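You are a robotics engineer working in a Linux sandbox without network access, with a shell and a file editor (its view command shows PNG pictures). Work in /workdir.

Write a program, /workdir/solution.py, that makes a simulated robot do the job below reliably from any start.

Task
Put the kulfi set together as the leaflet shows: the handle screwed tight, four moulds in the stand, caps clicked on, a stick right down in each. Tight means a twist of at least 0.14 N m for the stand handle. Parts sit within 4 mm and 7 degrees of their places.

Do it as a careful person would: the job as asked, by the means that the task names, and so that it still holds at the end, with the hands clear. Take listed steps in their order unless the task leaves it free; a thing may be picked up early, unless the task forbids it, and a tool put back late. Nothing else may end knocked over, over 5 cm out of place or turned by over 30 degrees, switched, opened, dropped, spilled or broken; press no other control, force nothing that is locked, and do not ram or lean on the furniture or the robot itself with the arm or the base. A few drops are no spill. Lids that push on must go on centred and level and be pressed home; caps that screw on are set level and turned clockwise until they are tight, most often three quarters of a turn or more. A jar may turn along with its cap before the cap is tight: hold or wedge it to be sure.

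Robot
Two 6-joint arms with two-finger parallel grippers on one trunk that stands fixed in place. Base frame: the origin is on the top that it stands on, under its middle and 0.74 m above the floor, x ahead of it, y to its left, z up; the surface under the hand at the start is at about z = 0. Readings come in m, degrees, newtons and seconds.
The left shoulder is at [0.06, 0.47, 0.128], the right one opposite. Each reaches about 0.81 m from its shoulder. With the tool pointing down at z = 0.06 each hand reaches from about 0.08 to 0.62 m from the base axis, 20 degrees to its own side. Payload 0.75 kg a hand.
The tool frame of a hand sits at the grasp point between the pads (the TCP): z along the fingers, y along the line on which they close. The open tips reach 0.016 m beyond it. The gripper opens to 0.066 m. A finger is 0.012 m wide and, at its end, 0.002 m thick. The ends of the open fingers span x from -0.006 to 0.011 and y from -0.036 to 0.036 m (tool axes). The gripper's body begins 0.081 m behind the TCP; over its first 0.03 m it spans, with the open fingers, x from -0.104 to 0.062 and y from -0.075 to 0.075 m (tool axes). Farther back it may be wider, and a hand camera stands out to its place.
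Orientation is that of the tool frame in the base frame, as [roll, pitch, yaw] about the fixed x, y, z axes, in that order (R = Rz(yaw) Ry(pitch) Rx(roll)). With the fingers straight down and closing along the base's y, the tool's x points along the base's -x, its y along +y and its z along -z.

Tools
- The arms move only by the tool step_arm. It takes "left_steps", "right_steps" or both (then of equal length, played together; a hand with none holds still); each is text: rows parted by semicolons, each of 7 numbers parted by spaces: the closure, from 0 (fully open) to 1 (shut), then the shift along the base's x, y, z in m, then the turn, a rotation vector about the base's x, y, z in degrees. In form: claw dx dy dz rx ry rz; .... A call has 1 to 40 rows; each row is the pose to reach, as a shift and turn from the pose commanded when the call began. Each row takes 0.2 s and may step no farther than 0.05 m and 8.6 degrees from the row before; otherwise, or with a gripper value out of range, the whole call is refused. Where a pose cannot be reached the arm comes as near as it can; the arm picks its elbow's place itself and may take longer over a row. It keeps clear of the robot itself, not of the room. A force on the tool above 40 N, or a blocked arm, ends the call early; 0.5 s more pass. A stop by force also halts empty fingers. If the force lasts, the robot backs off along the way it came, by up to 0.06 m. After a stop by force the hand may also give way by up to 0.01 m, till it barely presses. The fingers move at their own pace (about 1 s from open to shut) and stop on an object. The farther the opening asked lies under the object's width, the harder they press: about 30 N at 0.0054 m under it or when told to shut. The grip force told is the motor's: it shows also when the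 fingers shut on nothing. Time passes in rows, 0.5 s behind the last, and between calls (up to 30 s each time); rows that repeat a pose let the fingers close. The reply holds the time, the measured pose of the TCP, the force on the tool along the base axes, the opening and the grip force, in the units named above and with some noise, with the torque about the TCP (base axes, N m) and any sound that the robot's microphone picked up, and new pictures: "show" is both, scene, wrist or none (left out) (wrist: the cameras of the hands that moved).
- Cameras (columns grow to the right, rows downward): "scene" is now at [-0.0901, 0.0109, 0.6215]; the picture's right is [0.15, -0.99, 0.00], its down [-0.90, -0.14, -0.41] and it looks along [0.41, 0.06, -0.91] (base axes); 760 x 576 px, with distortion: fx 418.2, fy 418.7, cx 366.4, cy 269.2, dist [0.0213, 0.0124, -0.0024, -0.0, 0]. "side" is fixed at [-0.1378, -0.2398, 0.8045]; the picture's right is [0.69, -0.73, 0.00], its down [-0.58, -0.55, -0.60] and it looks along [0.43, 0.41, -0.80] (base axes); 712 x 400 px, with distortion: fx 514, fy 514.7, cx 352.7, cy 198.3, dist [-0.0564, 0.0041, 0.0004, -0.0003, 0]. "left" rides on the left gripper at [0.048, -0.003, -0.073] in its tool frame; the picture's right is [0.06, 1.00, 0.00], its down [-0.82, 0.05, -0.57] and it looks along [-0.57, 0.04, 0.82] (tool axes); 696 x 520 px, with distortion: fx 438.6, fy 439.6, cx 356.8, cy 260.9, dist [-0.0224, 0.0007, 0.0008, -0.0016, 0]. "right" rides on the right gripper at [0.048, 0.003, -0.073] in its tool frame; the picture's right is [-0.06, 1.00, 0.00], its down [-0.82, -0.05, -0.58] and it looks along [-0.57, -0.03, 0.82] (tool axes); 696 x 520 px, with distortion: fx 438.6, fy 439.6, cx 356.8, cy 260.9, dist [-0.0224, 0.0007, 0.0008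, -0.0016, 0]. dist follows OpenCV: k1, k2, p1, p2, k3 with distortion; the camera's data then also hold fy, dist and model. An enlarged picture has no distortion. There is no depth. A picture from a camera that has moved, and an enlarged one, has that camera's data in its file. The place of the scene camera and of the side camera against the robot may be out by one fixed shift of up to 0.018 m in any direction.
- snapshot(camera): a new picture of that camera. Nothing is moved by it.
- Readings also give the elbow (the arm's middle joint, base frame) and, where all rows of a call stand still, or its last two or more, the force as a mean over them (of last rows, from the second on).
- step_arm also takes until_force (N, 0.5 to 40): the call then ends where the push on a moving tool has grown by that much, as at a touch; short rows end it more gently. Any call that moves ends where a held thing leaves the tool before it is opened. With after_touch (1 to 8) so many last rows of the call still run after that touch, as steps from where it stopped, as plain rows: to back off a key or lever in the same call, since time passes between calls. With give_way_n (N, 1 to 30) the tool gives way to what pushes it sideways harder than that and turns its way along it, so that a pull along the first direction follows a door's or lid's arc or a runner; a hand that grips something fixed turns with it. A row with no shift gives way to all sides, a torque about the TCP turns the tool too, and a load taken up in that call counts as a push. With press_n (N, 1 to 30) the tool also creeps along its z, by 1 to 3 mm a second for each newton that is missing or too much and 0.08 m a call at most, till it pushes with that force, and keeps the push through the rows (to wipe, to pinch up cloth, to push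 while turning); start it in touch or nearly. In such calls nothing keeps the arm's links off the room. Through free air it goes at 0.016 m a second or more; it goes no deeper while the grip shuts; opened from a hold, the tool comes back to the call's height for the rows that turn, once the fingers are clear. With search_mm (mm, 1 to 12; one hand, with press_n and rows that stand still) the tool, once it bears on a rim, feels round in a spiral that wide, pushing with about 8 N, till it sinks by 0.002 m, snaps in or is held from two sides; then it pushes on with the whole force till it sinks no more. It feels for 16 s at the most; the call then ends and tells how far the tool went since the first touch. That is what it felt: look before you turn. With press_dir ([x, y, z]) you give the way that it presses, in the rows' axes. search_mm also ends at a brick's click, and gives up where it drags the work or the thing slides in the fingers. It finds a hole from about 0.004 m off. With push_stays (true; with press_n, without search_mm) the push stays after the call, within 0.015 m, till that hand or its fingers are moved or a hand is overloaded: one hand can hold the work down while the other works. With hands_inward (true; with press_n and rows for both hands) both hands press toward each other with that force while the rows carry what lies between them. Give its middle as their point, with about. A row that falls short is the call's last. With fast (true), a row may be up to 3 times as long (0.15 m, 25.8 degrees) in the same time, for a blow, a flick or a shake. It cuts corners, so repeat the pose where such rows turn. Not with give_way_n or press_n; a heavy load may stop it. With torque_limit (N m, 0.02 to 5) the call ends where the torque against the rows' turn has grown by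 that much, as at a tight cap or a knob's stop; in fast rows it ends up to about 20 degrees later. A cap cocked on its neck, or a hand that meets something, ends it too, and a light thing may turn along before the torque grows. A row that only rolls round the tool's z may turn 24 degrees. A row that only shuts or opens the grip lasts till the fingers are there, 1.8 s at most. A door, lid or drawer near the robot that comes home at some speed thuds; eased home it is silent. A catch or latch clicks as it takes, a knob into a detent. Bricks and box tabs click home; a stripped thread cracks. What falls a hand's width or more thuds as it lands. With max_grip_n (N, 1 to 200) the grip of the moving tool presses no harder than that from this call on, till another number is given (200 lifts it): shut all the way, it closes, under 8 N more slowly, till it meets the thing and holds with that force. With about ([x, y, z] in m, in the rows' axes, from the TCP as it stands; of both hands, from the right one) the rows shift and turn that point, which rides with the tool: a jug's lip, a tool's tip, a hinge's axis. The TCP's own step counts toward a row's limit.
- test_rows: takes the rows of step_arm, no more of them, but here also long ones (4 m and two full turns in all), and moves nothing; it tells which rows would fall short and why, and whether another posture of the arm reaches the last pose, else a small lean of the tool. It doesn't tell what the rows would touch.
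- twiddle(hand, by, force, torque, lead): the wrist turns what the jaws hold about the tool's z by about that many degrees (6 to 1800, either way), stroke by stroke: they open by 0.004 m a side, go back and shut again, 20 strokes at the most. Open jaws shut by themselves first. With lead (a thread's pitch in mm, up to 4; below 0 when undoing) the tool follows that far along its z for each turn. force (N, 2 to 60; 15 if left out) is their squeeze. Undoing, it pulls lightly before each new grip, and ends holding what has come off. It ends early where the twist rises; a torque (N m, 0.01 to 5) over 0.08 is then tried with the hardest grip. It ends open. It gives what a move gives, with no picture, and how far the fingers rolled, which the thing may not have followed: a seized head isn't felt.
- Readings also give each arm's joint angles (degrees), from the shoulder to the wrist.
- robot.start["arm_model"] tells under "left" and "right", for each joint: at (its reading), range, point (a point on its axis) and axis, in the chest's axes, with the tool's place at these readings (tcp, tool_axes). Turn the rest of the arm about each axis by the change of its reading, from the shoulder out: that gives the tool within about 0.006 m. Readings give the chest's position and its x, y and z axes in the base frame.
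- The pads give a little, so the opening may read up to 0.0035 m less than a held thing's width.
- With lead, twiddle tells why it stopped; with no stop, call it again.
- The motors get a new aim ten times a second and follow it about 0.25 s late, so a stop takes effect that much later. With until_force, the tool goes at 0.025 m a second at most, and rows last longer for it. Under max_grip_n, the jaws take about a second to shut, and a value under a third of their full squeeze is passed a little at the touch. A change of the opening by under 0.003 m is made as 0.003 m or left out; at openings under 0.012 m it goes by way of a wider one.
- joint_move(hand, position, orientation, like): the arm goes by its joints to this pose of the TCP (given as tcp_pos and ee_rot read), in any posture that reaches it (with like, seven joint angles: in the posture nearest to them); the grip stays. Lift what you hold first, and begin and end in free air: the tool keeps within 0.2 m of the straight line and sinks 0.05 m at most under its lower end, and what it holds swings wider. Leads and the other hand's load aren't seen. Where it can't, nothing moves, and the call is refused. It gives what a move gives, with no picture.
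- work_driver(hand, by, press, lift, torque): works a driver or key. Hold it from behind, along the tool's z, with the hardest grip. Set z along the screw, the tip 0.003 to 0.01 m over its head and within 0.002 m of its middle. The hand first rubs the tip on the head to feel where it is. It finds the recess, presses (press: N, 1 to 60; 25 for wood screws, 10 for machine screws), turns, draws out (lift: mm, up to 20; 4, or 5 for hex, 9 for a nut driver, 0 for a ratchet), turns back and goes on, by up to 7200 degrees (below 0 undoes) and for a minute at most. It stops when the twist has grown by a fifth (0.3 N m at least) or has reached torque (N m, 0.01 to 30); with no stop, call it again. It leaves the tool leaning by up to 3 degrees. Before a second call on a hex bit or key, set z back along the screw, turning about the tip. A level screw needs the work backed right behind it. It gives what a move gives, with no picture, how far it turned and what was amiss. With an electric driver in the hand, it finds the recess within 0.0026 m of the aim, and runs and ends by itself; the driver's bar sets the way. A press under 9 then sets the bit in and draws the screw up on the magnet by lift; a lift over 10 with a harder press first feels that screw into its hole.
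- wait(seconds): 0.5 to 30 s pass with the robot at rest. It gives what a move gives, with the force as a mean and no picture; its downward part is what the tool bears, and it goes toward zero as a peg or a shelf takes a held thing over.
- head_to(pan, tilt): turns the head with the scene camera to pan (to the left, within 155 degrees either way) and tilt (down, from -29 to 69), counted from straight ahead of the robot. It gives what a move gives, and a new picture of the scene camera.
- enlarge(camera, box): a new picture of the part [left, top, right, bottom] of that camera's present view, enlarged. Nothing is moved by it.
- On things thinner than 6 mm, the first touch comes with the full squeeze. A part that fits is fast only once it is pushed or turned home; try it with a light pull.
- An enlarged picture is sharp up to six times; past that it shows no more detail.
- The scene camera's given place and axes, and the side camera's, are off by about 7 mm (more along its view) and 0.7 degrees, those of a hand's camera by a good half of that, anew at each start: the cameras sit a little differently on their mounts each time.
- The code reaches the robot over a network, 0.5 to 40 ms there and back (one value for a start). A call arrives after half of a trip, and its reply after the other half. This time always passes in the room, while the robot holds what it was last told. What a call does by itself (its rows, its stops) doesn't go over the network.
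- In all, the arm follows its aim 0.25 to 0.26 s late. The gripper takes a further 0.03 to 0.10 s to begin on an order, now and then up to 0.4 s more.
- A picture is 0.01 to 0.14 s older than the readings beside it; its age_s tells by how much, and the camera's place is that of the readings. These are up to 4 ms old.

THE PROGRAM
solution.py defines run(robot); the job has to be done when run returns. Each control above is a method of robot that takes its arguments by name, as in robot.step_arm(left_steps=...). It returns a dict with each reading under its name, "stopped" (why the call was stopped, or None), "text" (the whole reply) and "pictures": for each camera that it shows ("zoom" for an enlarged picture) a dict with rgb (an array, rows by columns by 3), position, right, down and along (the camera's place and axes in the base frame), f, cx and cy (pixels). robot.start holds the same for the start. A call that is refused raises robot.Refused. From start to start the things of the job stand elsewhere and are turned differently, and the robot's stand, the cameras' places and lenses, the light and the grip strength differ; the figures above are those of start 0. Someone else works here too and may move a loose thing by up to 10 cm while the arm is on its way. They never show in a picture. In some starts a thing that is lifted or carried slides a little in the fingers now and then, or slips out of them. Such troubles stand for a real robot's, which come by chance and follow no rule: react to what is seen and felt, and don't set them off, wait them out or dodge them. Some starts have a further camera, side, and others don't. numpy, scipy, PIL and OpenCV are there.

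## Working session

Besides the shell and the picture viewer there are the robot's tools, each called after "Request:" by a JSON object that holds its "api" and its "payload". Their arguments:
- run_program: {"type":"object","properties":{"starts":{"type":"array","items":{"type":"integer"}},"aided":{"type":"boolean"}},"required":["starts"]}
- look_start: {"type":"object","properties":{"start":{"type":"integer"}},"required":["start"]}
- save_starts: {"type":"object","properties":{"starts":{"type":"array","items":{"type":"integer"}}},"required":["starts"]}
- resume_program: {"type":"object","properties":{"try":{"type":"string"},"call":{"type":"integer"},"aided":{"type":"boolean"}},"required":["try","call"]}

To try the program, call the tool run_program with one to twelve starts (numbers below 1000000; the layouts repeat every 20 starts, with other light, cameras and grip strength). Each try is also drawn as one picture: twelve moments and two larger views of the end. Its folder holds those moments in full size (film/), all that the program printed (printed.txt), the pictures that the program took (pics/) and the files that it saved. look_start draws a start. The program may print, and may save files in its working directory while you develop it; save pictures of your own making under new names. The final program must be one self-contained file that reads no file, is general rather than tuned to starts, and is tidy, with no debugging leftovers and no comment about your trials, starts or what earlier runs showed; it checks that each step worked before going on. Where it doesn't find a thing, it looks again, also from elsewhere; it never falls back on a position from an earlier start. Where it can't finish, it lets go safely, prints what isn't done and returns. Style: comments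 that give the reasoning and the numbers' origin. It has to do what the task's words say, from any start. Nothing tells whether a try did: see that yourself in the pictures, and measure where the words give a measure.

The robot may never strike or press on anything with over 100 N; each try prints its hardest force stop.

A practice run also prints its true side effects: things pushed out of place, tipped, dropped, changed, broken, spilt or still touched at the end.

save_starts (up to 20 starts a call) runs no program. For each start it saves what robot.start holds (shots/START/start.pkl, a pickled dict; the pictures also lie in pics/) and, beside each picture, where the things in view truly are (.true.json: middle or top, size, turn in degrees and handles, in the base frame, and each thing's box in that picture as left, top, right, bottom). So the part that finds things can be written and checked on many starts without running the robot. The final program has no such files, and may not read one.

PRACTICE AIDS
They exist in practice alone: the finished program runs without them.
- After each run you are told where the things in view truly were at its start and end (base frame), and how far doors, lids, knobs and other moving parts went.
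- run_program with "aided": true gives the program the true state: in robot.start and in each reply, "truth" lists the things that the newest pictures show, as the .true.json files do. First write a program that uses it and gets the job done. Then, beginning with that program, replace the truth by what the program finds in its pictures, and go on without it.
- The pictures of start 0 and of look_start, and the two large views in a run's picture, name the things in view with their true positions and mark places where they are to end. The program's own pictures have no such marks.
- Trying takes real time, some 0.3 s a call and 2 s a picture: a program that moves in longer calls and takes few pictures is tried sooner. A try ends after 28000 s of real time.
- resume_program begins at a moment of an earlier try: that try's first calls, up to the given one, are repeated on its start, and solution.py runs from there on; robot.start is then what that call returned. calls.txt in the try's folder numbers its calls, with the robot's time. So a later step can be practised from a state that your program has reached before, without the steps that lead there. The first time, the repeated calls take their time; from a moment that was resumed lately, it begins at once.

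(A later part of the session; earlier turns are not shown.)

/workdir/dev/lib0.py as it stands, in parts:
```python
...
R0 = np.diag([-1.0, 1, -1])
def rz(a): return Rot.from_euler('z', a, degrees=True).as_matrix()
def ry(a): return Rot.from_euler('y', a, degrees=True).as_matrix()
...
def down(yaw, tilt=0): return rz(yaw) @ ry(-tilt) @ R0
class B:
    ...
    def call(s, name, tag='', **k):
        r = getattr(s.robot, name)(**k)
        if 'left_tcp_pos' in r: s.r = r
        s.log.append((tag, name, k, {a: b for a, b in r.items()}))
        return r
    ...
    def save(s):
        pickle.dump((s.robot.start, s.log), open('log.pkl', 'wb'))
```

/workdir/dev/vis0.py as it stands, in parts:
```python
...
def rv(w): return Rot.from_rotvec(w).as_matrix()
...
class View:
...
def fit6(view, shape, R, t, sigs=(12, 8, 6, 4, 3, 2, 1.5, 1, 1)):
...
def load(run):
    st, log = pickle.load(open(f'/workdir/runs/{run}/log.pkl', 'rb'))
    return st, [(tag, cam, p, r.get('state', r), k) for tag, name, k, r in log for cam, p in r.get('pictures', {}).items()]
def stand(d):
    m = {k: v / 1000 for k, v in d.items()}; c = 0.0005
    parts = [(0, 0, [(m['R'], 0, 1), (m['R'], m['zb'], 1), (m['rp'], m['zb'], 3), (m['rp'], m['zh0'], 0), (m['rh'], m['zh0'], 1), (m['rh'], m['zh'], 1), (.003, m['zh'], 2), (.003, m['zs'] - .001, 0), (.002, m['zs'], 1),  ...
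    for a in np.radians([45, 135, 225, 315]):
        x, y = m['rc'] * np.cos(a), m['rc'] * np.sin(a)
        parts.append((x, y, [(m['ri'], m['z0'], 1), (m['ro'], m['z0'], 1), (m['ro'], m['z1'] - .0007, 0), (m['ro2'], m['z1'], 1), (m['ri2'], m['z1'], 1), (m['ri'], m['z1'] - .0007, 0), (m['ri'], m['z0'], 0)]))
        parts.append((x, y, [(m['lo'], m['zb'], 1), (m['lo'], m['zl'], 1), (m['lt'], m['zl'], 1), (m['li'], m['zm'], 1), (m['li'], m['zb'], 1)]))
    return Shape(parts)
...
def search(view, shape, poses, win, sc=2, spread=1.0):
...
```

View /workdir/m.png

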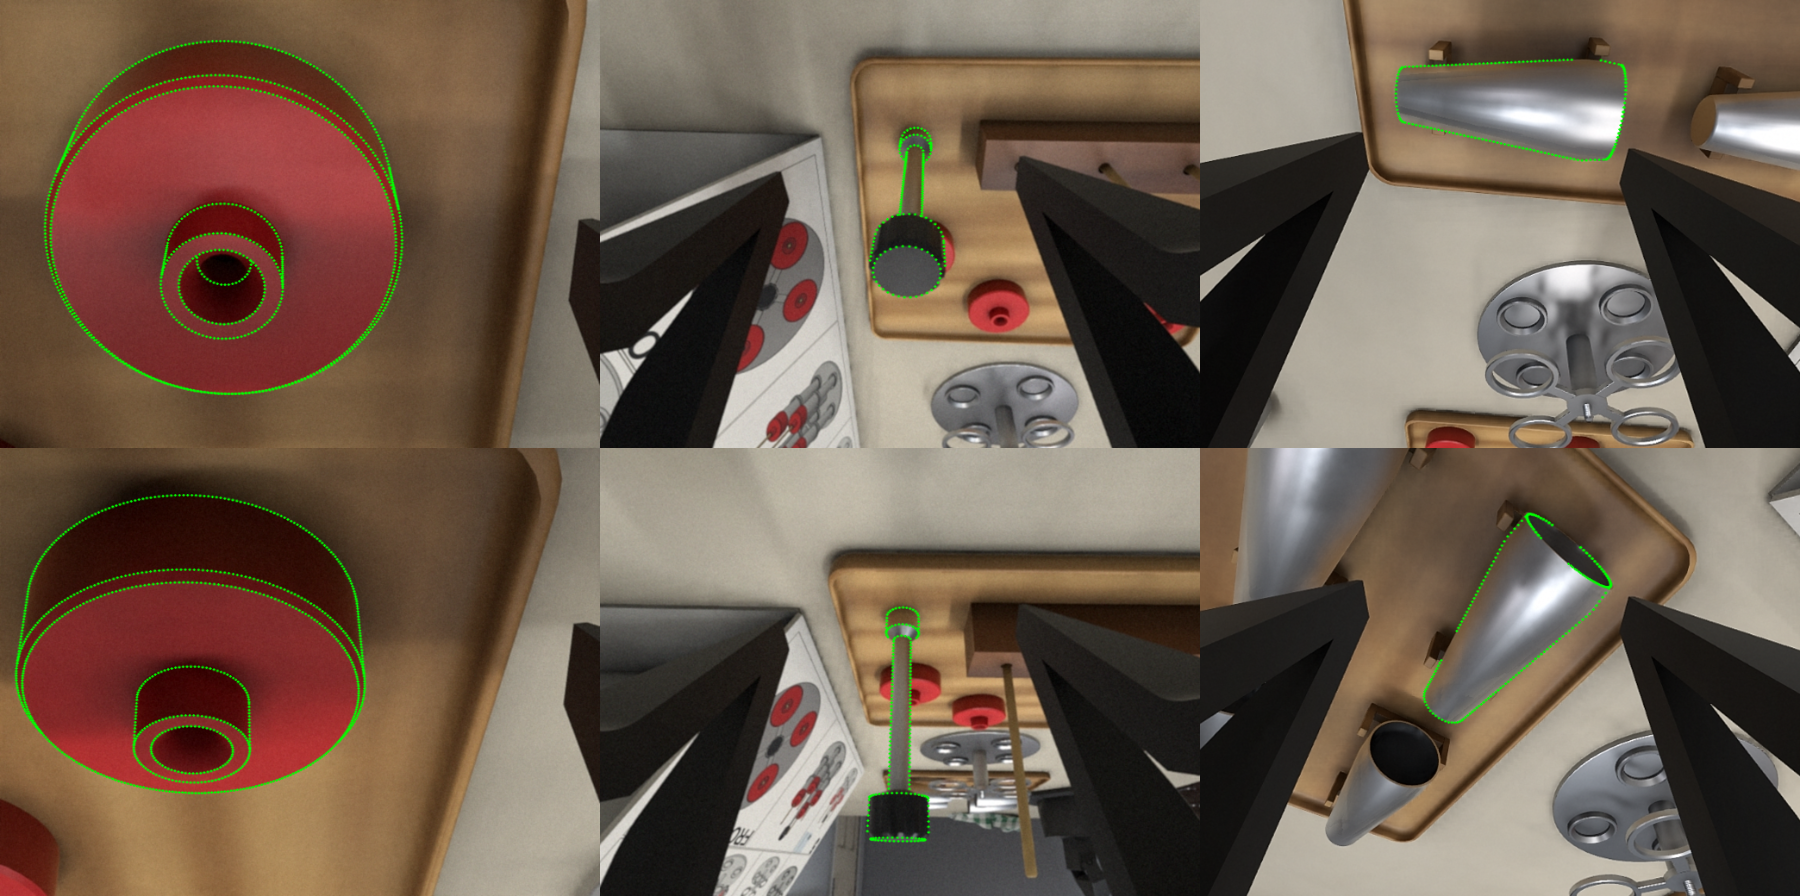

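```bash
cd /workdir/dev; cat > kin0.py <<'EOF'
import numpy as np
from scipy.spatial.transform import Rotation as Rot
def rot(axis, a):
    c, s = np.cos(a), np.sin(a)
    return np.array({'x': [[1, 0, 0], [0, c, -s], [0, s, c]], 'y': [[c, 0, s], [0, 1, 0], [-s, 0, c]], 'z': [[c, -s, 0], [s, c, 0], [0, 0, 1]]}[axis], float)
TOOL = np.array([[0., 0, 1], [0, 1, 0], [-1, 0, 0]])
class Kin:
    def __init__(s, side):
        s.sg = 1 if side == 'right' else -1
        s.sh = np.array([.06, -.47 * s.sg, .128]); s.L1 = np.hypot(.3, .05955); s.b = np.arctan2(.05955, .3); s.L2 = .3; s.L3 = .1997
        s.lo = np.radians([-175, -104, 2, -175, -105, -175]); s.hi = np.radians([175, 70, 178, 175, 126, 175])
    def chain(s, q):
        A = rot('z', s.sg * q[0]); U = A @ rot('y', q[1] + s.b); el = s.sh + s.L1 * U[:, 2]
        F = A @ rot('y', q[1] + q[2] - np.pi / 2); w = el + s.L2 * F[:, 0]
        G = F @ rot('x', s.sg * q[3]); H = G @ rot('y', q[4]); R = H @ rot('x', s.sg * q[5]) @ TOOL
        axes = np.array([[0, 0, s.sg], A[:, 1], A[:, 1], s.sg * F[:, 0], G[:, 1], s.sg * H[:, 0]])
        return w + s.L3 * R[:, 2], R, axes, np.array([s.sh, s.sh, el, w, w, w])
    def fk(s, q): return s.chain(q)[:2]
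    def ik(s, p, R, flip=False):
        w = p - s.L3 * R[:, 2] - s.sh; d = np.linalg.norm(w)
        c = (d * d - s.L1 ** 2 - s.L2 ** 2) / (2 * s.L1 * s.L2)
        if abs(c) > 1: return None
        e = np.arccos(c); az = np.arctan2(w[1], w[0])
        q1 = np.arctan2(np.hypot(w[0], w[1]), w[2]) - np.arctan2(s.L2 * np.sin(e), s.L1 + s.L2 * c) - s.b; q2 = e + s.b
        M = (rot('z', az) @ rot('y', q1 + q2 - np.pi / 2)).T @ R @ TOOL.T
        k = -1 if flip else 1
        return np.array([s.sg * az, q1, q2, s.sg * np.arctan2(k * M[1, 0], -k * M[2, 0]), k * np.arccos(np.clip(M[0, 0], -1, 1)), s.sg * np.arctan2(k * M[0, 1], k * M[0, 2])])
    def grav(s, q):
        p, R, ax, pt = s.chain(q); el, w = pt[2], pt[3]
        ms = [(.79, s.sh + .87 * (el - s.sh), 1), (.32, el + .35 * (w - el), 2), (.41, el + .84 * (w - el), 3), (.115, w + .046 * R[:, 2], 4), (.42, p + R @ [-.034, 0, -.105], 5), (.17, p + R @ [0, 0, -.055], 5)]
        return np.array([sum(ax[j] @ np.cross(c - pt[j], [0, 0, -9.81 * m]) for m, c, k in ms if k >= j) for j in range(6)])
def qof(r, h): return np.radians(np.array(r[h + '_joint angles'])[[0, 1, 3, 4, 5, 6]])
def poseof(r, h): return np.array(r[h + '_tcp_pos']), Rot.from_euler('xyz', r[h + '_ee_rot'], degrees=True).as_matrix()
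EOF
python3 - <<'EOF'
from kin0 import *; from vis0 import load
st, pics = load('004_start0')
for tag, cam, p, r, k in pics[::4]:
    for h in ('left', 'right'):
        K = Kin(h); P, R = poseof(r, h); a, b = K.fk(qof(r, h))
        print(h, np.round((a - P) * 1000, 1), np.round(np.degrees(K.ik(P, R) - qof(r, h)), 2), end=' | ')
    print()
EOF
cd ..; cat > solution.py <<'EOF'
import sys; sys.path.insert(0, '/workdir/dev')
from lib0 import *
from kin0 import *
def run(robot):
    b = B(robot); rng = np.random.default_rng(1)
    S = np.array([t['centre'] for t in robot.start['truth'] if t['name'] == 'kulfi stand'][0])
    K = {h: Kin(h) for h in ('left', 'right')}
    cmd = {h: poseof(robot.start, h) for h in K}
    def go(h, q, hold=0, tag='', **k):
        p0, R0_ = cmd[h]; q0 = K[h].ik(p0, R0_)
        for n in range(1, 200):
            P = [K[h].fk(q0 + (q - q0) * i / n) for i in range(n + 1)]
            if all(np.linalg.norm(a[0] - c[0]) < .035 and Rot.from_matrix(a[1] @ c[1].T).magnitude() < .14 for a, c in zip(P, P[1:])): break
        P = P[1:] + [P[-1]] * hold
        while P:
            p0, R0_ = cmd[h]; part, P = P[:20], P[20:]
            rows = ';'.join('0 ' + ' '.join(f'{x:.6f}' for x in [*(p - p0), *Rot.from_matrix(R @ R0_.T).as_rotvec(degrees=True)]) for p, R in part)
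            r = b.call('step_arm', tag if not P else '', **{h + '_steps': rows}, **(k if not P else {})); cmd[h] = part[-1]
            b.log[-1][3]['cmd'] = dict(cmd)
            if r['stopped']: print(r['stopped'])
    park = {h: K[h].ik(np.array([.3, -.45 * K[h].sg, .3]), down(0)) for h in K}
    for h in K: go(h, park[h])
    for h in K:
        az = np.degrees(np.arctan2(*(S - K[h].sh)[1::-1])); T = []
        while len(T) < 22:
            tilt = rng.uniform(0, 40); R = rz(az + rng.uniform(-50, 50)) @ ry(-tilt) @ rz(rng.uniform(-120, 120)) @ R0
            look = R @ [-.45, 0, .893]
            if look[2] > -.45: continue
            p = S - look * rng.uniform(.16, .26) - R @ [.048, 0, -.073]
            q = K[h].ik(p, R)
            if q is None or q[2] < .45 or (q < K[h].lo + .2).any() or (q > K[h].hi - .2).any() or q[4] < .3: continue
            w = p - .2 * R[:, 2]
            if p[2] < .12 or (p[1] < -.08 and p[2] < .17) or min(p[0], w[0]) < .16 or max(p[0], w[0]) > S[0] + .09: continue
            T.append(q)
        T.sort(key=lambda q: q[5])
        go(h, K[h].ik(np.array([.25, -.1 * K[h].sg, .24]), down(az)))
        for q in T: go(h, q, hold=1, tag='stand', show='wrist')
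        R = down(az, 15); p = S + rz(az) @ [-.07, 0, .11]
        go(h, K[h].ik(p, R), hold=1)
        for i in range(50):
            d = rng.normal(size=3) * rng.choice([.0007, .002, .005])
            go(h, K[h].ik(p + d, R), hold=rng.integers(0, 4), tag='small', **({'show': 'wrist'} if i % 4 == 0 else {}))
            if i % 5 == 0: b.call('wait', 'wait', seconds=2); b.log[-1][3]['cmd'] = dict(cmd)
        go(h, K[h].ik(np.array([.25, -.1 * K[h].sg, .24]), down(az)))
        go(h, park[h])
    b.save()
EOF
```

```text
left [-0.1  0.1 -0.3] [-0.02 -0.05  0.03  0.04 -0.09  0.03] | right [-0.1  0.  -0. ] [ 0.01 -0.03  0.02 -0.04 -0.06  0.04] | 
left [-0.2  0.  -0.4] [-0.05 -0.01 -0.05  0.07  0.08 -0.  ] | right [-0.3 -0.1  0.1] [ 0.    0.01  0.   -0.04 -0.08  0.14] | 
left [-0.1  0.2 -0.2] [-0.   -0.04  0.01  0.05 -0.05  0.06] | right [ 0.3 -0.  -0.3] [ 0.11 -0.09  0.03 -0.12 -0.05  0.03] | 
left [0.1 0.  0.2] [-0.06 -0.02  0.05  0.07 -0.02  0.09] | right [0.  0.1 0.6] [ 0.02  0.03  0.06 -0.05 -0.09  0.08] | 
left [-0.4  0.1 -0.1] [ 0.04  0.   -0.03 -0.03 -0.08  0.06] | right [0.1 0.2 0.8] [-0.02  0.02  0.13 -0.01 -0.11 -0.03] | 
left [-0.2  0.1  0.3] [ 0.04  0.03  0.03 -0.03 -0.06 -0.04] | right [ 0.  -0.4 -0.1] [ 0.06 -0.03  0.02  0.02 -0.08  0.02] | 
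left [-0.3  0.1  0.2] [ 0.05  0.05 -0.01 -0.03 -0.05  0.07] | right [-0.1 -0.2  0.1] [-0.03 -0.01  0.06  0.1  -0.14  0.03] | 
left [-0.   0.1 -0.1] [ 0.05 -0.05  0.02 -0.03 -0.07  0.07] | right [-0.2 -0.1 -0. ] [-0.06  0.04 -0.04  0.08  0.01  0.05] | 
```

Request:
{"api": "run_program", "payload": {"starts": [8,33,48], "aided": true}}

```text
start 8: the program ran to its end; ended at 257 s after 174 calls; force stops 0; side effects: none; picture: runs/005_start8/film.png
truly, at the start (base frame, m): kulfi stand middle [0.26, 0.037, 0.032], turned -90.0 degrees; kulfi mould middle [0.196, 0.275, 0.03], turned -90.0 degrees; kulfi stick middle [0.159, -0.291, 0.072], turned -86.0 degrees; kulfi mould middle [0.196, 0.195, 0.03], turned -90.0 degrees; kulfi stick middle [0.203, -0.289, 0.072], turned -85.0 degrees; kulfi mould middle [0.324, 0.275, 0.03], turned -90.0 degrees; kulfi stick middle [0.246, -0.284, 0.072], turned -86.0 degrees; kulfi mould middle [0.324, 0.195, 0.03], turned -90.0 degrees; kulfi stick middle [0.293, -0.28, 0.072], turned -86.0 degrees; mould cap middle [0.15, -0.156, 0.015], turned -86.0 degrees; mould cap middle [0.216, -0.206, 0.015], turned -86.0 degrees; mould cap middle [0.274, -0.146, 0.015], turned -86.0 degrees; mould cap middle [0.34, -0.196, 0.015], turned -86.0 degrees; stand handle middle [0.351, -0.275, 0.065], turned -86.0 degrees; kulfi leaflet middle [0.513, -0.124, 0.133], turned -91.0 degrees; cap tray middle [0.248, -0.218, 0.018], turned -86.0 degrees
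truly, at the end (base frame, m): kulfi stand middle [0.26, 0.037, 0.032], turned -90.0 degrees; kulfi mould middle [0.196, 0.275, 0.03], turned -90.0 degrees; kulfi stick middle [0.159, -0.291, 0.072], turned -86.0 degrees; kulfi mould middle [0.196, 0.195, 0.03], turned -90.0 degrees; kulfi stick middle [0.203, -0.289, 0.072], turned -85.0 degrees; kulfi mould middle [0.324, 0.275, 0.03], turned -90.0 degrees; kulfi stick middle [0.246, -0.284, 0.072], turned -86.0 degrees; kulfi mould middle [0.324, 0.195, 0.03], turned -90.0 degrees; kulfi stick middle [0.293, -0.28, 0.072], turned -86.0 degrees; mould cap middle [0.15, -0.156, 0.015], turned -86.0 degrees; mould cap middle [0.216, -0.206, 0.015], turned -86.0 degrees; mould cap middle [0.274, -0.146, 0.015], turned -86.0 degrees; mould cap middle [0.34, -0.196, 0.015], turned -86.0 degrees; stand handle middle [0.351, -0.275, 0.065], turned -86.0 degrees; cap tray middle [0.248, -0.218, 0.018], turned -86.0 degrees; mould tray middle [0.26, 0.235, 0.013], turned -90.0 degrees

start 33: the program ran to its end; ended at 256 s after 174 calls; force stops 0; side effects: none; picture: runs/005_start33/film.png
truly, at the start (base frame, m): kulfi stand middle [0.251, 0.028, 0.032], turned -80.0 degrees; kulfi mould middle [0.184, 0.273, 0.03], turned -84.0 degrees; kulfi stick middle [0.167, -0.29, 0.072], turned -86.0 degrees; kulfi mould middle [0.193, 0.193, 0.03], turned -84.0 degrees; kulfi stick middle [0.211, -0.289, 0.072], turned -86.0 degrees; kulfi mould middle [0.311, 0.287, 0.03], turned -84.0 degrees; kulfi stick middle [0.255, -0.285, 0.072], turned -86.0 degrees; kulfi mould middle [0.32, 0.207, 0.03], turned -84.0 degrees; kulfi stick middle [0.301, -0.282, 0.072], turned -87.0 degrees; mould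 cap middle [0.16, -0.156, 0.015], turned -86.0 degrees; mould cap middle [0.226, -0.207, 0.015], turned -86.0 degrees; mould cap middle [0.284, -0.148, 0.015], turned -86.0 degrees; mould cap middle [0.349, -0.199, 0.015], turned -86.0 degrees; stand handle middle [0.359, -0.279, 0.065], turned -86.0 degrees; cap tray middle [0.258, -0.22, 0.018], turned -86.0 degrees; mould tray middle [0.252, 0.24, 0.013], turned -84.0 degrees
truly, at the end (base frame, m): kulfi stand middle [0.251, 0.028, 0.032], turned -80.0 degrees; kulfi mould middle [0.184, 0.273, 0.03], turned -84.0 degrees; kulfi stick middle [0.167, -0.29, 0.072], turned -86.0 degrees; kulfi mould middle [0.193, 0.193, 0.03], turned -84.0 degrees; kulfi stick middle [0.211, -0.289, 0.072], turned -86.0 degrees; kulfi mould middle [0.311, 0.287, 0.03], turned -84.0 degrees; kulfi stick middle [0.255, -0.285, 0.072], turned -86.0 degrees; kulfi mould middle [0.32, 0.207, 0.03], turned -84.0 degrees; kulfi stick middle [0.301, -0.282, 0.072], turned -87.0 degrees; mould cap middle [0.16, -0.156, 0.015], turned -86.0 degrees; mould cap middle [0.226, -0.207, 0.015], turned -86.0 degrees; mould cap middle [0.284, -0.148, 0.015], turned -86.0 degrees; mould cap middle [0.349, -0.199, 0.015], turned -86.0 degrees; stand handle middle [0.359, -0.279, 0.065], turned -86.0 degrees; cap tray middle [0.258, -0.22, 0.018], turned -86.0 degrees; mould tray middle [0.252, 0.24, 0.013], turned -84.0 degrees

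start 48: the program ran to its end; ended at 257 s after 174 calls; force stops 0; side effects: none; picture: runs/005_start48/film.png
truly, at the start (base frame, m): kulfi stand middle [0.26, 0.037, 0.032], turned -90.0 degrees; kulfi mould middle [0.196, 0.275, 0.03], turned -90.0 degrees; kulfi stick middle [0.159, -0.29, 0.072], turned -85.0 degrees; kulfi mould middle [0.196, 0.195, 0.03], turned -90.0 degrees; kulfi stick middle [0.203, -0.289, 0.072], turned -85.0 degrees; kulfi mould middle [0.324, 0.275, 0.03], turned -90.0 degrees; kulfi stick middle [0.247, -0.283, 0.072], turned -85.0 degrees; kulfi mould middle [0.324, 0.195, 0.03], turned -90.0 degrees; kulfi stick middle [0.293, -0.28, 0.072], turned -85.0 degrees; mould cap middle [0.15, -0.156, 0.015], turned -85.0 degrees; mould cap middle [0.216, -0.206, 0.015], turned -85.0 degrees; mould cap middle [0.274, -0.146, 0.015], turned -85.0 degrees; mould cap middle [0.34, -0.196, 0.015], turned -85.0 degrees; stand handle middle [0.351, -0.275, 0.065], turned -85.0 degrees; kulfi leaflet middle [0.513, -0.124, 0.133], turned -91.0 degrees; mould tray middle [0.26, 0.235, 0.013], turned -90.0 degrees
truly, at the end (base frame, m): kulfi stand middle [0.26, 0.037, 0.032], turned -90.0 degrees; kulfi mould middle [0.196, 0.275, 0.03], turned -90.0 degrees; kulfi stick middle [0.159, -0.29, 0.072], turned -85.0 degrees; kulfi mould middle [0.196, 0.195, 0.03], turned -90.0 degrees; kulfi stick middle [0.203, -0.289, 0.072], turned -85.0 degrees; kulfi mould middle [0.324, 0.275, 0.03], turned -90.0 degrees; kulfi stick middle [0.247, -0.283, 0.072], turned -85.0 degrees; kulfi mould middle [0.324, 0.195, 0.03], turned -90.0 degrees; kulfi stick middle [0.293, -0.28, 0.072], turned -85.0 degrees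; mould cap middle [0.15, -0.156, 0.015], turned -85.0 degrees; mould cap middle [0.216, -0.206, 0.015], turned -85.0 degrees; mould cap middle [0.274, -0.146, 0.015], turned -85.0 degrees; mould cap middle [0.34, -0.196, 0.015], turned -85.0 degrees; stand handle middle [0.351, -0.275, 0.065], turned -85.0 degrees; cap tray middle [0.248, -0.218, 0.018], turned -85.0 degrees; mould tray middle [0.26, 0.235, 0.013], turned -90.0 degrees
```

```bash
cd /workdir/dev; cat > a1.py <<'EOF'
from kin0 import *; import pickle
np.set_printoptions(suppress=True, linewidth=200)
for run in ('005_start8', '005_start33', '005_start48'):
  st, log = pickle.load(open(f'/workdir/runs/{run}/log.pkl', 'rb'))
  for h in ('left', 'right'):
    K = Kin(h); prev = None; X = []
    for tag, name, k, r in log:
        qc = K.ik(*r['cmd'][h]); qm = K.ik(*poseof(r, h))
        if prev is not None and (h + '_steps' in k): X.append((tag, np.degrees(qc - prev[0]), np.degrees(qc - qm), K.grav(qm), np.degrees(qm - prev[1])))
        if run == '005_start8' and h == 'right' and tag in ('small', 'wait') and 75 > len(X) > 26 and len(X) < 46 and abs(qm[0]) > .8: print(tag, np.round(np.degrees(qc - prev[0]), 2), np.round(np.degrees(qm - prev[1]), 2), np.round(np.degrees(qc - qm), 2), k.get(h + '_steps', '').count(';'), r[h + '_contact_force'])
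        prev = qc, qm
    out = []
    for j in range(6):
        Y = [x for x in X if x[0] == 'stand' and abs(x[1][j]) > 2]
        A = np.array([[1, np.sign(x[1][j]), x[3][j]] for x in Y]); y = np.array([x[2][j] for x in Y])
        c = np.linalg.lstsq(A, y, rcond=None)[0]; out.append(f'{np.round(c, 2)} {np.std(y - A @ c):.2f}')
    print(h, *out)
EOF
python3 a1.py
```

```text
left [0.23 0.26 0.  ] 0.57 [ 2.01  0.59 -0.38] 0.70 [27.7   0.53 -7.83] 1.09 [-0.29  0.38  3.74] 1.08 [-2.38  0.56  4.4 ] 1.57 [  0.11   0.88 -15.9 ] 0.97
small [-0.2   0.45 -0.11  0.06 -0.34 -0.22] [-0.   -0.02  0.05  0.   -0.22 -0.01] [ 0.23 -0.28 -0.47 -1.12  0.04  0.88] 2 [2.0, 5.3, 0.9]
small [-0.17 -0.04  0.04  0.05  0.   -0.19] [-0.02 -0.01  0.02  0.   -0.   -0.02] [ 0.08 -0.31 -0.45 -1.08  0.05  0.72] 1 [0.1, 2.9, -0.8]
small [ 0.3   0.16 -0.42 -0.09  0.26  0.33] [ 0.    0.01 -0.06 -0.    0.14  0.01] [ 0.38 -0.16 -0.82 -1.16  0.17  1.04] 2 [-0.2, -1.3, -1.7]
small [-0.15  0.18  0.26  0.04 -0.44 -0.17] [-0.02 -0.04  0.04 -0.02 -0.31  0.08] [ 0.24  0.06 -0.6  -1.1   0.04  0.79] 3 [0.9, 2.2, 1.3]
small [ 0.64 -1.01  1.83 -0.19 -0.82  0.71] [ 0.14 -0.28  1.73 -0.06 -0.85  0.24] [ 0.75 -0.67 -0.51 -1.23  0.07  1.26] 3 [5.1, 10.0, 0.2]
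wait [0. 0. 0. 0. 0. 0.] [ 0.02 -0.06  0.04 -0.    0.01  0.02] [ 0.73 -0.61 -0.55 -1.23  0.06  1.24] 0 [4.5, 8.4, -0.3]
small [-1.17 -0.32 -0.67  0.35  0.99 -1.3 ] [-0.54 -0.21 -0.01  0.16  0.73 -0.69] [ 0.1  -0.72 -1.22 -1.05  0.32  0.63] 2 [-0.4, 1.3, -4.4]
small [-0.01  2.38 -2.92  0.    0.54 -0.01] [-0.03  0.91 -2.62  0.02  0.51 -0.03] [ 0.12  0.76 -1.52 -1.06  0.34  0.65] 0 [-3.6, -8.5, -2.5]
small [ 0.82 -1.14  1.71 -0.24 -0.58  0.9 ] [ 0.33  0.07  0.96 -0.12 -0.44  0.47] [ 0.61 -0.45 -0.76 -1.18  0.2   1.08] 0 [4.0, 8.5, 0.6]
small [-0.54 -0.46  0.58  0.16 -0.12 -0.6 ] [ 0.01 -0.31  0.6   0.03 -0.18 -0.1 ] [ 0.05 -0.59 -0.78 -1.04  0.26  0.58] 1 [2.6, 9.4, 0.9]
small [ 0.31  0.23 -0.17 -0.09 -0.05  0.34] [-0.01  0.02 -0.05  0.    0.03 -0.01] [ 0.36 -0.39 -0.9  -1.14  0.18  0.93] 0 [3.1, 7.5, 0.4]
wait [0. 0. 0. 0. 0. 0.] [ 0.   -0.05  0.05 -0.   -0.    0.  ] [ 0.36 -0.34 -0.95 -1.13  0.18  0.92] 0 [3.4, 6.9, -1.0]
small [-0.35  1.41 -2.94  0.1   1.53 -0.39] [-0.02  0.43 -2.45 -0.    1.33  0.01] [ 0.03  0.64 -1.44 -1.03  0.39  0.53] 2 [-4.8, -7.7, -1.5]
small [ 0.31 -1.17  2.78 -0.09 -1.61  0.34] [-0.01 -0.05  1.7   0.01 -1.25 -0.03] [ 0.34 -0.48 -0.36 -1.13  0.03  0.9 ] 1 [3.4, 7.6, 0.6]
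small [-0.46  1.15 -1.44  0.13  0.3  -0.51] [-0.34  0.11 -0.52  0.1   0.02 -0.37] [ 0.22  0.56 -1.28 -1.09  0.3   0.77] 2 [-2.7, -7.3, -1.5]
small [ 0.64 -0.71  0.44 -0.19  0.26  0.7 ] [ 0.03  0.05 -0.11 -0.07  0.25  0.26] [ 0.83 -0.19 -0.73 -1.21  0.31  1.21] 1 [1.3, 1.3, -0.3]
small [-0.01  1.06 -2.15  0.    1.09 -0.01] [ 0.04  0.29 -1.62 -0.02  1.13  0.07] [ 0.78  0.58 -1.26 -1.19  0.27  1.13] 3 [-2.6, -8.7, -2.0]
wait [0. 0. 0. 0. 0. 0.] [ 0.03  0.05 -0.12 -0.01  0.06  0.04] [ 0.75  0.52 -1.14 -1.18  0.21  1.09] 0 [-2.4, -7.3, -1.6]
small [-0.42 -2.15  4.52  0.12 -2.37 -0.46] [ 0.04 -1.07  3.87  0.03 -2.1  -0.11] [ 0.29 -0.55 -0.49 -1.09 -0.07  0.74] 3 [3.0, 8.7, 0.2]
small [ 0.23  0.52 -1.56 -0.07  1.04  0.25] [-0.02  0.03 -0.85 -0.    0.82 -0.  ] [ 0.54 -0.06 -1.2  -1.15  0.15  1.  ] 1 [-0.6, -4.4, -3.6]
small [-0.69  0.24  0.44  0.2  -0.68 -0.77] [-0.17 -0.    0.03  0.09 -0.62 -0.31] [ 0.01  0.18 -0.79 -1.03  0.09  0.54] 1 [0.9, 4.0, 2.0]
small [ 0.66 -0.59  0.31 -0.19  0.28  0.73] [ 0.03  0.    0.02 -0.07  0.17  0.26] [ 0.64 -0.41 -0.5  -1.16  0.2   1.01] 1 [3.9, 8.4, 0.1]
right [0.28 0.31 0.  ] 0.27 [ 2.39  0.87 -0.43] 0.61 [15.18  0.55 -4.28] 1.03 [-0.47  0.5   4.28] 0.89 [-1.61  0.57  4.2 ] 1.21 [ -0.62   1.43 -19.43] 0.48
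left [0.22 0.14 0.  ] 0.50 [ 2.06  0.62 -0.44] 0.67 [23.58  0.38 -6.61] 1.06 [0.13 0.55 4.56] 0.90 [-2.91  0.54  6.93] 1.50 [ -0.1    0.68 -10.58] 0.95
right [0.23 0.3  0.  ] 0.29 [ 3.7   1.02 -0.67] 0.65 [13.28  0.7  -3.71] 0.98 [-0.44  0.39  4.57] 0.80 [-1.89  0.59  5.71] 1.12 [ -0.35   1.15 -18.51] 0.62
left [0.16 0.26 0.  ] 0.53 [ 2.09  0.58 -0.41] 0.71 [32.53  0.45 -9.16] 1.07 [-0.19  0.31  3.24] 1.06 [-2.47  0.45  4.76] 1.53 [ -0.04   0.8  -20.08] 0.88
right [0.21 0.29 0.  ] 0.25 [ 3.01  0.9  -0.52] 0.53 [15.52  0.53 -4.43] 0.88 [-0.43  0.45  3.83] 0.73 [-1.69  0.56  4.5 ] 1.07 [ -0.54   1.24 -16.03] 0.52
```

```bash
cd /workdir/dev; cat > a2.py <<'EOF'
from kin0 import *; import pickle
from scipy.optimize import least_squares
np.set_printoptions(suppress=True, linewidth=200)
for run in ('005_start8', '005_start33', '005_start48'):
  st, log = pickle.load(open(f'/workdir/runs/{run}/log.pkl', 'rb'))
  for h in ('left', 'right'):
    K = Kin(h); L = [(tag, r) for tag, name, k, r in log if h + '_steps' in k]
    QM = np.array([K.ik(*poseof(r, h)) for _, r in L]); G = np.array([K.grav(q) for q in QM])
    def f(x, full=False):
        dR = Rot.from_rotvec(x[3:6]).as_matrix()
        QC = np.array([K.ik(r['cmd'][h][0] + x[:3], r['cmd'][h][1] @ dR) for _, r in L])
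        band = x[6:12] + np.abs(G) * x[18:24]; aim = QC + G * x[12:18] + x[24:30]
        pred = np.clip(QM[:-1], aim[1:] - band[1:], aim[1:] + band[1:])
        e = (QM[1:] - pred)[[t != '' for t, _ in L[1:]]]
        if full: return np.degrees(e), [t for t, _ in L[1:] if t]
        return np.r_[np.degrees(e).ravel(), x[24:30] * 300, x[12:24] * 10]
    s = least_squares(f, np.r_[np.zeros(6), np.full(6, .005), np.zeros(18)], loss='soft_l1', f_scale=.1, x_scale=.01); x = s.x
    e, T = f(x, True); T = np.array(T)
    print(h, 'dp', np.round(x[:3] * 1e3, 1), 'dR', np.round(np.degrees(x[3:6]), 2), 'band', np.round(np.degrees(x[6:12]), 2), 'sag', np.round(np.degrees(x[12:18]), 2), 'bandG', np.round(np.degrees(x[18:24]), 2))
    print('    off', np.round(np.degrees(x[24:]), 2), 'rms big', np.round(e[T == 'stand'].std(0), 2), 'small', np.round(e[T == 'small'].std(0), 2), st[h + '_ee_rot'])
EOF
python3 a2.py
```

```text
left dp [-0.6  0.8 11.3] dR [ 1.3  -0.83  0.07] band [ 0.32  0.17 -0.32  0.16  0.22  0.31] sag [-0.    0.17  0.14 -0.    0.67 -0.28] bandG [-0.    0.08  0.24 -0.03 -0.34 -0.11]
    off [-0.01  0.01  0.   -0.04  0.    0.  ] rms big [0.1  0.14 0.18 0.14 0.16 0.19] small [0.05 0.07 0.13 0.05 0.09 0.09] [178.8, -0.8, 179.6]
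right dp [-0.9 -2.6  8. ] dR [-0.89 -0.88  0.05] band [0.29 0.55 0.13 0.09 0.1  0.28] sag [-0.    0.22  0.06  0.75 -0.04  0.5 ] bandG [-0.    0.03  0.07  0.28  0.09  0.01]
    off [ 0.01  0.   -0.   -0.   -0.01 -0.  ] rms big [0.14 0.21 0.33 0.15 0.28 0.17] small [0.06 0.07 0.13 0.03 0.1  0.07] [-179.2, -0.8, -179.7]
left dp [-0.5 -0.  10.7] dR [ 1.11 -0.99  0.04] band [0.29 0.7  1.76 0.16 0.19 0.34] sag [0.   0.17 0.15 0.46 0.15 0.1 ] bandG [ 0.   -0.02 -0.35 -0.02 -0.14 -0.05]
    off [ 0.01  0.    0.   -0.04  0.    0.  ] rms big [0.13 0.2  0.33 0.15 0.29 0.2 ] small [0.08 0.08 0.11 0.05 0.1  0.11] [179.0, -0.9, 179.7]
right dp [-0.9 -1.   6.3] dR [-0.78 -0.96  0.03] band [ 0.33 -0.03 -0.2   0.15 -0.01  0.35] sag [ 0.    0.21  0.04  0.1   1.12 -0.04] bandG [-0.    0.12  0.21 -0.11  0.5  -0.04]
    off [-0.01 -0.    0.   -0.04  0.   -0.  ] rms big [0.17 0.24 0.35 0.13 0.25 0.22] small [0.06 0.07 0.11 0.03 0.13 0.07] [-179.2, -1.0, -179.8]
left dp [-0.8 -0.2 11.6] dR [ 1.27 -0.84 -0.02] band [0.3  0.36 1.76 0.13 0.04 0.32] sag [0.   0.16 0.17 0.68 0.14 0.4 ] bandG [ 0.    0.05 -0.34 -0.05  0.26 -0.44]
    off [-0.01  0.    0.   -0.07 -0.   -0.  ] rms big [0.11 0.12 0.21 0.21 0.2  0.22] small [0.04 0.08 0.08 0.03 0.09 0.06] [178.9, -0.8, 179.6]
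right dp [-0.5 -1.2  7. ] dR [-0.8  -0.8  -0.09] band [ 0.27  0.28 -0.21  0.14  0.04  0.24] sag [-0.    0.16  0.21  0.14 -0.25 -0.33] bandG [-0.    0.06  0.18  0.09  0.35  0.02]
    off [ 0.    0.   -0.    0.02 -0.   -0.  ] rms big [0.1  0.14 0.21 0.12 0.22 0.2 ] small [0.07 0.06 0.13 0.07 0.1  0.08] [-179.3, -0.7, -179.8]
```

```bash
cd /workdir/dev; cat > a3.py <<'EOF'
from vis0 import *; from kin0 import *; import sys
d = dict(R=75.65, zb=4, rp=9, zh0=50, rh=13, zh=54, zs=63, rc=51, ri=18.1, ro=22.3, z0=50, z1=54, ro2=22, ri2=19.1, lo=17.6, zl=9, lt=15.75, li=12.75, zm=6)
sh = stand(d); out = {}
for run in sys.argv[1:]:
    st, log = pickle.load(open(f'/workdir/runs/{run}/log.pkl', 'rb')); T = [t for t in st['truth'] if t['name'] == 'kulfi stand'][0]
    Rw, tw = rz(T['yaw']), np.array(T['centre']) * [1, 1, 0]; out[run] = []; prev = st
    for tag, name, k, r in log:
        for cam, p in r.get('pictures', {}).items():
            v = View(p); v.mask = cv2.dilate((cv2.GaussianBlur(v.img, (0, 0), 4).max(2) < 45).astype(np.uint8), np.ones((15, 15))) > 0
            cand = [(v.C.T @ rz(a) @ Rw, s * v.C.T @ (tw - v.p)) for s in (.92, .95, .98, 1.01, 1.04, 1.07) for a in (-4, 0, 4)]
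            res = [fit6(v, sh, R, t, (4, 3, 2, 2, 1.5)) for _, R, t in search(v, sh, cand, 90)[:2]]
            R, t, sc = max(res, key=lambda x: x[2]); R, t, sc = fit6(v, sh, R, t, (1.5, 1, 1, 1))
            out[run].append(dict(h=cam, tag=tag, R=R, t=t, sc=sc, p=v.p, C=v.C, r={a: b for a, b in r.items() if a not in ('pictures', 'truth')}, dq=qof(r, cam) - qof(prev, cam), Rw=Rw, tw=tw))
        prev = r
    print(run, np.round(sorted(o['sc'] for o in out[run])[:8], 2))
pickle.dump(out, open('cal1.pkl', 'wb'))
EOF
time python3 a3.py 005_start8 005_start33 005_start48
cat > a4.py <<'EOF'
from vis0 import *; from kin0 import *
from scipy.optimize import least_squares
np.set_printoptions(suppress=True, linewidth=220)
out = pickle.load(open('cal1.pkl', 'rb'))
for run, O in out.items():
  for h in ('left', 'right'):
    K = Kin(h); D = [o for o in O if o['h'] == h and o['sc'] > .7]
    P, R = poseof(D[0]['r'], h)
    ms = [(poseof(o['r'], h)[1].T @ (o['p'] - poseof(o['r'], h)[0]), poseof(o['r'], h)[1].T @ o['C']) for o in D]
    mp = np.mean([m[0] for m in ms], 0); mR = Rot.from_matrix([m[1] for m in ms]).mean().as_matrix()
    for o in D:
        R = o['C'] @ mR.T; o['q'] = K.ik(o['p'] - R @ mp, R); o['G'] = K.grav(o['q'])
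        r = o['r']; p, R, ax, pt = K.chain(o['q']); o['tau'] = np.array([ax[j] @ (np.cross(p - pt[j], r[h + '_contact_force']) + r[h + '_ft_torque']) for j in range(6)])
    def f(x, use, full=False):
        E = []; y = x * use
        for o in D:
            q = o['q'] + y[6:12] + y[12:18] * o['G'] + y[18:24] * np.tanh(o['G'] / .03) + y[24:30] * o['tau']
            p, R = K.fk(q); pc = p + R @ (mp + y[:3]); C = R @ rv(y[3:6]) @ mR
            Rw = rv(y[33:36]) @ o['Rw']; tw = o['tw'] + y[30:33]
            E.append(np.r_[(pc + C @ o['t'] - tw) * 1e3, Rot.from_matrix(C @ o['R'] @ Rw.T).as_rotvec(degrees=True) * 3])
        E = np.array(E)
        if full: return E
        return np.r_[E.ravel(), x[:3] * 100, x[3:6] * 50, x[6:30] * 10, x[30:33] * 2000, x[33:36] * [3000, 3000, 200]]
    for name, idx in (('off', []), ('off+G', range(12, 18)), ('off+G+sgn', range(12, 24)), ('all', range(12, 30))):
        use = np.ones(36); use[12:30] = 0; use[list(idx)] = 1
        x = least_squares(f, np.zeros(36), args=(use,), x_scale=.01, loss='soft_l1').x; E = f(x, use, True)
        sm = np.array([o['tag'] == 'small' for o in D])
        if name == 'all' or run.endswith('t8'): print(run[4:], h, name, len(D), 'rms', np.round(np.sqrt((E[~sm] ** 2).mean(0)) / [1, 1, 1, 3, 3, 3], 2), 'small', np.round(E[sm].std(0)[:3], 2))
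    print('     mount', np.round(x[:3] * 1e3, 1), np.round(np.degrees(x[3:6]), 2), 'off', np.round(np.degrees(x[6:12]), 2), 'G', np.round(np.degrees(x[12:18]), 2), 'sgn', np.round(np.degrees(x[18:24]), 2), 'tau', np.round(np.degrees(x[24:30]), 2))
print(mp, mR)
EOF
time python3 a4.py
```

```text
005_start8 [0.76 0.76 0.77 0.77 0.77 0.77 0.77 0.77]
005_start33 [0.75 0.75 0.76 0.76 0.77 0.77 0.77 0.77]
005_start48 [0.76 0.77 0.77 0.77 0.77 0.77 0.77 0.77]
start8 left off 35 rms [0.24 0.25 0.22 0.05 0.09 0.06] small [0.27 0.12 0.08]
start8 left off+G 35 rms [0.22 0.2  0.2  0.06 0.07 0.05] small [0.27 0.13 0.09]
start8 left off+G+sgn 35 rms [0.22 0.2  0.2  0.06 0.07 0.05] small [0.27 0.13 0.09]
start8 left all 35 rms [0.21 0.19 0.2  0.05 0.08 0.05] small [0.27 0.13 0.09]
     mount [ 7.8  0.  -3. ] [-0.3  -0.12  0.1 ] off [-0.01 -0.11  0.25  0.73 -0.19 -2.91] G [-0.   -0.   -0.21  0.34  0.12 -0.39] sgn [ 0.   -0.11  0.25  0.    0.01 -0.02] tau [-0.02 -0.   -0.    0.04  0.01  0.03]
start8 right off 35 rms [0.34 0.37 0.53 0.07 0.05 0.06] small [0.25 0.13 0.2 ]
start8 right off+G 35 rms [0.29 0.28 0.23 0.12 0.09 0.06] small [0.25 0.13 0.2 ]
start8 right off+G+sgn 35 rms [0.29 0.28 0.23 0.12 0.09 0.06] small [0.25 0.13 0.2 ]
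start8 right all 35 rms [0.29 0.26 0.23 0.12 0.09 0.06] small [0.26 0.15 0.21]
     mount [-2.1 -0.9 -4.5] [-0.35 -0.28  0.08] off [-0.05  0.93 -0.29 -2.47  2.24  1.98] G [ 0.   -0.1  -0.13 -0.82 -0.01 -0.6 ] sgn [-0.    0.93 -0.29 -0.01 -0.07  0.02] tau [ 0.01  0.01 -0.01 -0.05  0.    0.22]
start33 left all 35 rms [0.3  0.27 0.32 0.05 0.12 0.03] small [0.12 0.09 0.08]
     mount [-0.3 -0.8 -2.4] [0.07 0.2  0.05] off [-0.81  0.08 -0.77  1.13  0.88 -1.1 ] G [ 0.    0.02  0.44 -0.25 -0.37 -0.64] sgn [ 0.    0.08 -0.77  0.02  0.02  0.  ] tau [ 0.    0.   -0.    0.02  0.   -0.1 ]
start33 right all 35 rms [0.38 0.21 0.42 0.06 0.12 0.04] small [0.09 0.12 0.11]
     mount [-0.  -4.7  1.7] [ 0.17 -0.72 -0.02] off [-0.56 -0.39 -0.09  2.81 -1.18 -1.8 ] G [-0.    0.06  0.27  0.02 -0.14 -0.4 ] sgn [ 0.   -0.39 -0.09  0.03 -0.3  -0.  ] tau [-0.01 -0.01  0.01 -0.04 -0.01 -0.03]
start48 left all 35 rms [0.2  0.29 0.3  0.08 0.06 0.05] small [0.35 0.15 0.16]
     mount [ 2.8 -1.4 -2.8] [-0.04 -0.28  0.12] off [-0.13 -0.1   0.51  0.79 -0.36 -2.83] G [-0.   -0.01 -0.31  0.41 -0.18 -0.56] sgn [ 0.   -0.1   0.51 -0.02  0.17 -0.03] tau [-0.03  0.02  0.   -0.03 -0.01  0.06]
start48 right all 35 rms [0.34 0.25 0.19 0.14 0.1  0.07] small [0.2  0.14 0.21]
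     mount [-5.9 -0.7  5. ] [-0.04  0.16  0.09] off [ 0.    1.05 -0.84 -2.43  2.24  2.15] G [ 0.   -0.12  0.12 -0.78 -0.15 -0.51] sgn [-0.    1.05 -0.84 -0.01  0.03  0.02] tau [ 0.01  0.   -0.    0.03 -0.    0.3 ]
[ 0.04815346  0.00291414 -0.07352362] [[-0.05922566 -0.81683755 -0.57381943]
 [ 0.99824459 -0.04832303 -0.03424357]
 [ 0.00024274 -0.57484024  0.81826563]]
real	1m45.610s
user	1m46.114s
sys	0m0.471s

real	1m1.296s
user	1m1.389s
sys	0m0.056s
```

```bash
cd /workdir/dev; cat > a5.py <<'EOF'
from vis0 import *; from kin0 import *
from scipy.optimize import least_squares
np.set_printoptions(suppress=True, linewidth=220)
out = pickle.load(open('cal1.pkl', 'rb'))
# joint calibration with shared compliance
sets = []
for run, O in out.items():
  for h in ('left', 'right'):
    K = Kin(h); D = [o for o in O if o['h'] == h and o['tag'] == 'stand']
    ms = [(poseof(o['r'], h)[1].T @ (o['p'] - poseof(o['r'], h)[0]), poseof(o['r'], h)[1].T @ o['C']) for o in D]
    mp = np.mean([m[0] for m in ms], 0); mR = Rot.from_matrix([m[1] for m in ms]).mean().as_matrix()
    for o in D:
        R = o['C'] @ mR.T; o['q'] = K.ik(o['p'] - R @ mp, R); o['G'] = K.grav(o['q'])
    def f(x):
        E = []
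        for o in D:
            p, R = K.fk(o['q'] + x[6:12] + x[12:18] * o['G']); pc = p + R @ (mp + x[:3]); C = R @ rv(x[3:6]) @ mR
            E.append(np.r_[(pc + C @ o['t'] - o['tw'] - x[18:21]) * 1e3, Rot.from_matrix(C @ o['R'] @ (rz(x[21]) @ o['Rw']).T).as_rotvec(degrees=True) * 3])
        return np.r_[np.ravel(E), x[:3] * 100, x[3:6] * 50, x[6:12] * 10, x[12:18] * 50, x[18:21] * [1000, 1000, 3000], x[21]]
    x = least_squares(f, np.zeros(22), x_scale=.01).x
    st, log = pickle.load(open(f'/workdir/runs/{run}/log.pkl', 'rb'))
    ps = [r['pictures'][h] for tag, _, _, r in log if tag == 'stand' and h in r.get('pictures', {})]
    v = View({**ps[0], 'rgb': np.mean([p['rgb'] for p in ps], 0).astype(np.uint8)})
    sets.append((v, mp + x[:3], rv(x[3:6]) @ mR, ps[0]))
    print(h, np.round(mp * 1e3, 2), np.round(x[:3] * 1e3, 1), np.round(np.degrees(x[12:18]), 2))
    # stiffness: cmd - meas against the reported joint torque
pickle.dump(sets, open('fing.pkl', 'wb'))
ims = []
for v, p, C, p0 in sets[:2]:
    im = np.clip((v.img / 255) ** .5 * 255, 0, 255).astype(np.uint8)[..., ::-1].copy(); ims.append(im)
cv2.imwrite('/workdir/m.png', np.hstack(ims))
EOF
python3 a5.py; cat > a6.py <<'EOF'
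from kin0 import *; import pickle
np.set_printoptions(suppress=True, linewidth=200)
for run in ('005_start8', '005_start33', '005_start48'):
  st, log = pickle.load(open(f'/workdir/runs/{run}/log.pkl', 'rb'))
  for h in ('left', 'right'):
    K = Kin(h); L = [r for tag, name, k, r in log if h + '_steps' in k and tag == 'small']; T = []; E = []
    for r in L:
        q = K.ik(*poseof(r, h)); p, R, ax, pt = K.chain(q)
        T.append([ax[j] @ (np.cross(p - pt[j], r[h + '_contact_force']) + r[h + '_ft_torque']) for j in range(6)]); E.append(np.degrees(K.ik(*r['cmd'][h]) - q))
    T, E = np.array(T), np.array(E)
    c = [np.polyfit(E[:, j], T[:, j], 1) for j in range(6)]
    print(h, 'Nm/deg', np.round([a[0] for a in c], 2), 'res deg', np.round([np.std(T[:, j] - np.polyval(c[j], E[:, j])) / abs(c[j][0]) for j in range(6)], 2), 'Tmin', np.round(np.percentile(T, 10, 0), 2), 'Tmax', np.round(np.percentile(T, 90, 0), 2))
EOF
python3 a6.py
```

```text
left [ 47.99  -2.78 -73.1 ] [ 7.8 -0.1 -3. ] [-0.   -0.   -0.12  0.35  0.08 -0.17]
right [ 47.5    3.08 -73.3 ] [-2.2 -0.8 -4.2] [ 0.   -0.09 -0.06 -0.71  0.12 -0.13]
left [ 47.69  -3.08 -72.75] [-0.3 -0.6 -2.2] [-0.    0.01  0.22 -0.17 -0.25 -0.08]
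right [ 47.93   2.86 -73.49] [ 0.  -5.1  1.5] [-0.    0.05  0.08  0.12 -0.21 -0.13]
left [ 47.74  -3.11 -72.86] [ 2.8 -1.6 -2.6] [ 0.   -0.01 -0.27  0.33  0.07 -0.26]
right [ 48.04   2.92 -73.5 ] [-5.9 -0.6  5.2] [-0.   -0.1   0.12 -0.63  0.04 -0.13]
left Nm/deg [-0.95  0.38 -4.65  1.18  3.91 -0.2 ] res deg [0.24 1.42 0.16 0.09 0.28 0.18] Tmin [-0.45 -0.37 -2.65 -0.24 -1.64 -0.08] Tmax [0.41 1.01 2.86 0.16 1.52 0.07]
right Nm/deg [-1.02  0.4  -5.15  1.52  3.37 -0.21] res deg [0.22 1.56 0.22 0.06 0.39 0.14] Tmin [-0.56 -0.41 -2.84 -0.23 -1.86 -0.08] Tmax [0.38 1.27 2.74 0.16 1.7  0.06]
left Nm/deg [-0.93  0.55 -4.72  1.6   1.3  -0.2 ] res deg [0.28 1.05 0.19 0.08 0.95 0.22] Tmin [-0.45 -0.32 -2.68 -0.27 -1.74 -0.08] Tmax [0.37 1.04 3.1  0.19 1.66 0.08]
right Nm/deg [-1.13  0.72 -4.73  1.06  3.35 -0.18] res deg [0.23 1.18 0.19 0.1  0.41 0.18] Tmin [-0.53 -0.53 -3.18 -0.23 -2.03 -0.08] Tmax [0.53 1.73 3.2  0.22 1.82 0.07]
left Nm/deg [-0.98  0.62 -5.06  1.33  3.71 -0.22] res deg [0.2  0.77 0.14 0.07 0.3  0.11] Tmin [-0.39 -0.43 -2.85 -0.21 -1.63 -0.08] Tmax [0.32 1.06 2.94 0.16 1.6  0.07]
right Nm/deg [-0.89  0.47 -4.99  0.86  4.23 -0.22] res deg [0.25 1.37 0.18 0.13 0.29 0.14] Tmin [-0.39 -0.51 -2.87 -0.16 -1.95 -0.07] Tmax [0.32 1.23 2.86 0.15 1.72 0.06]
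```

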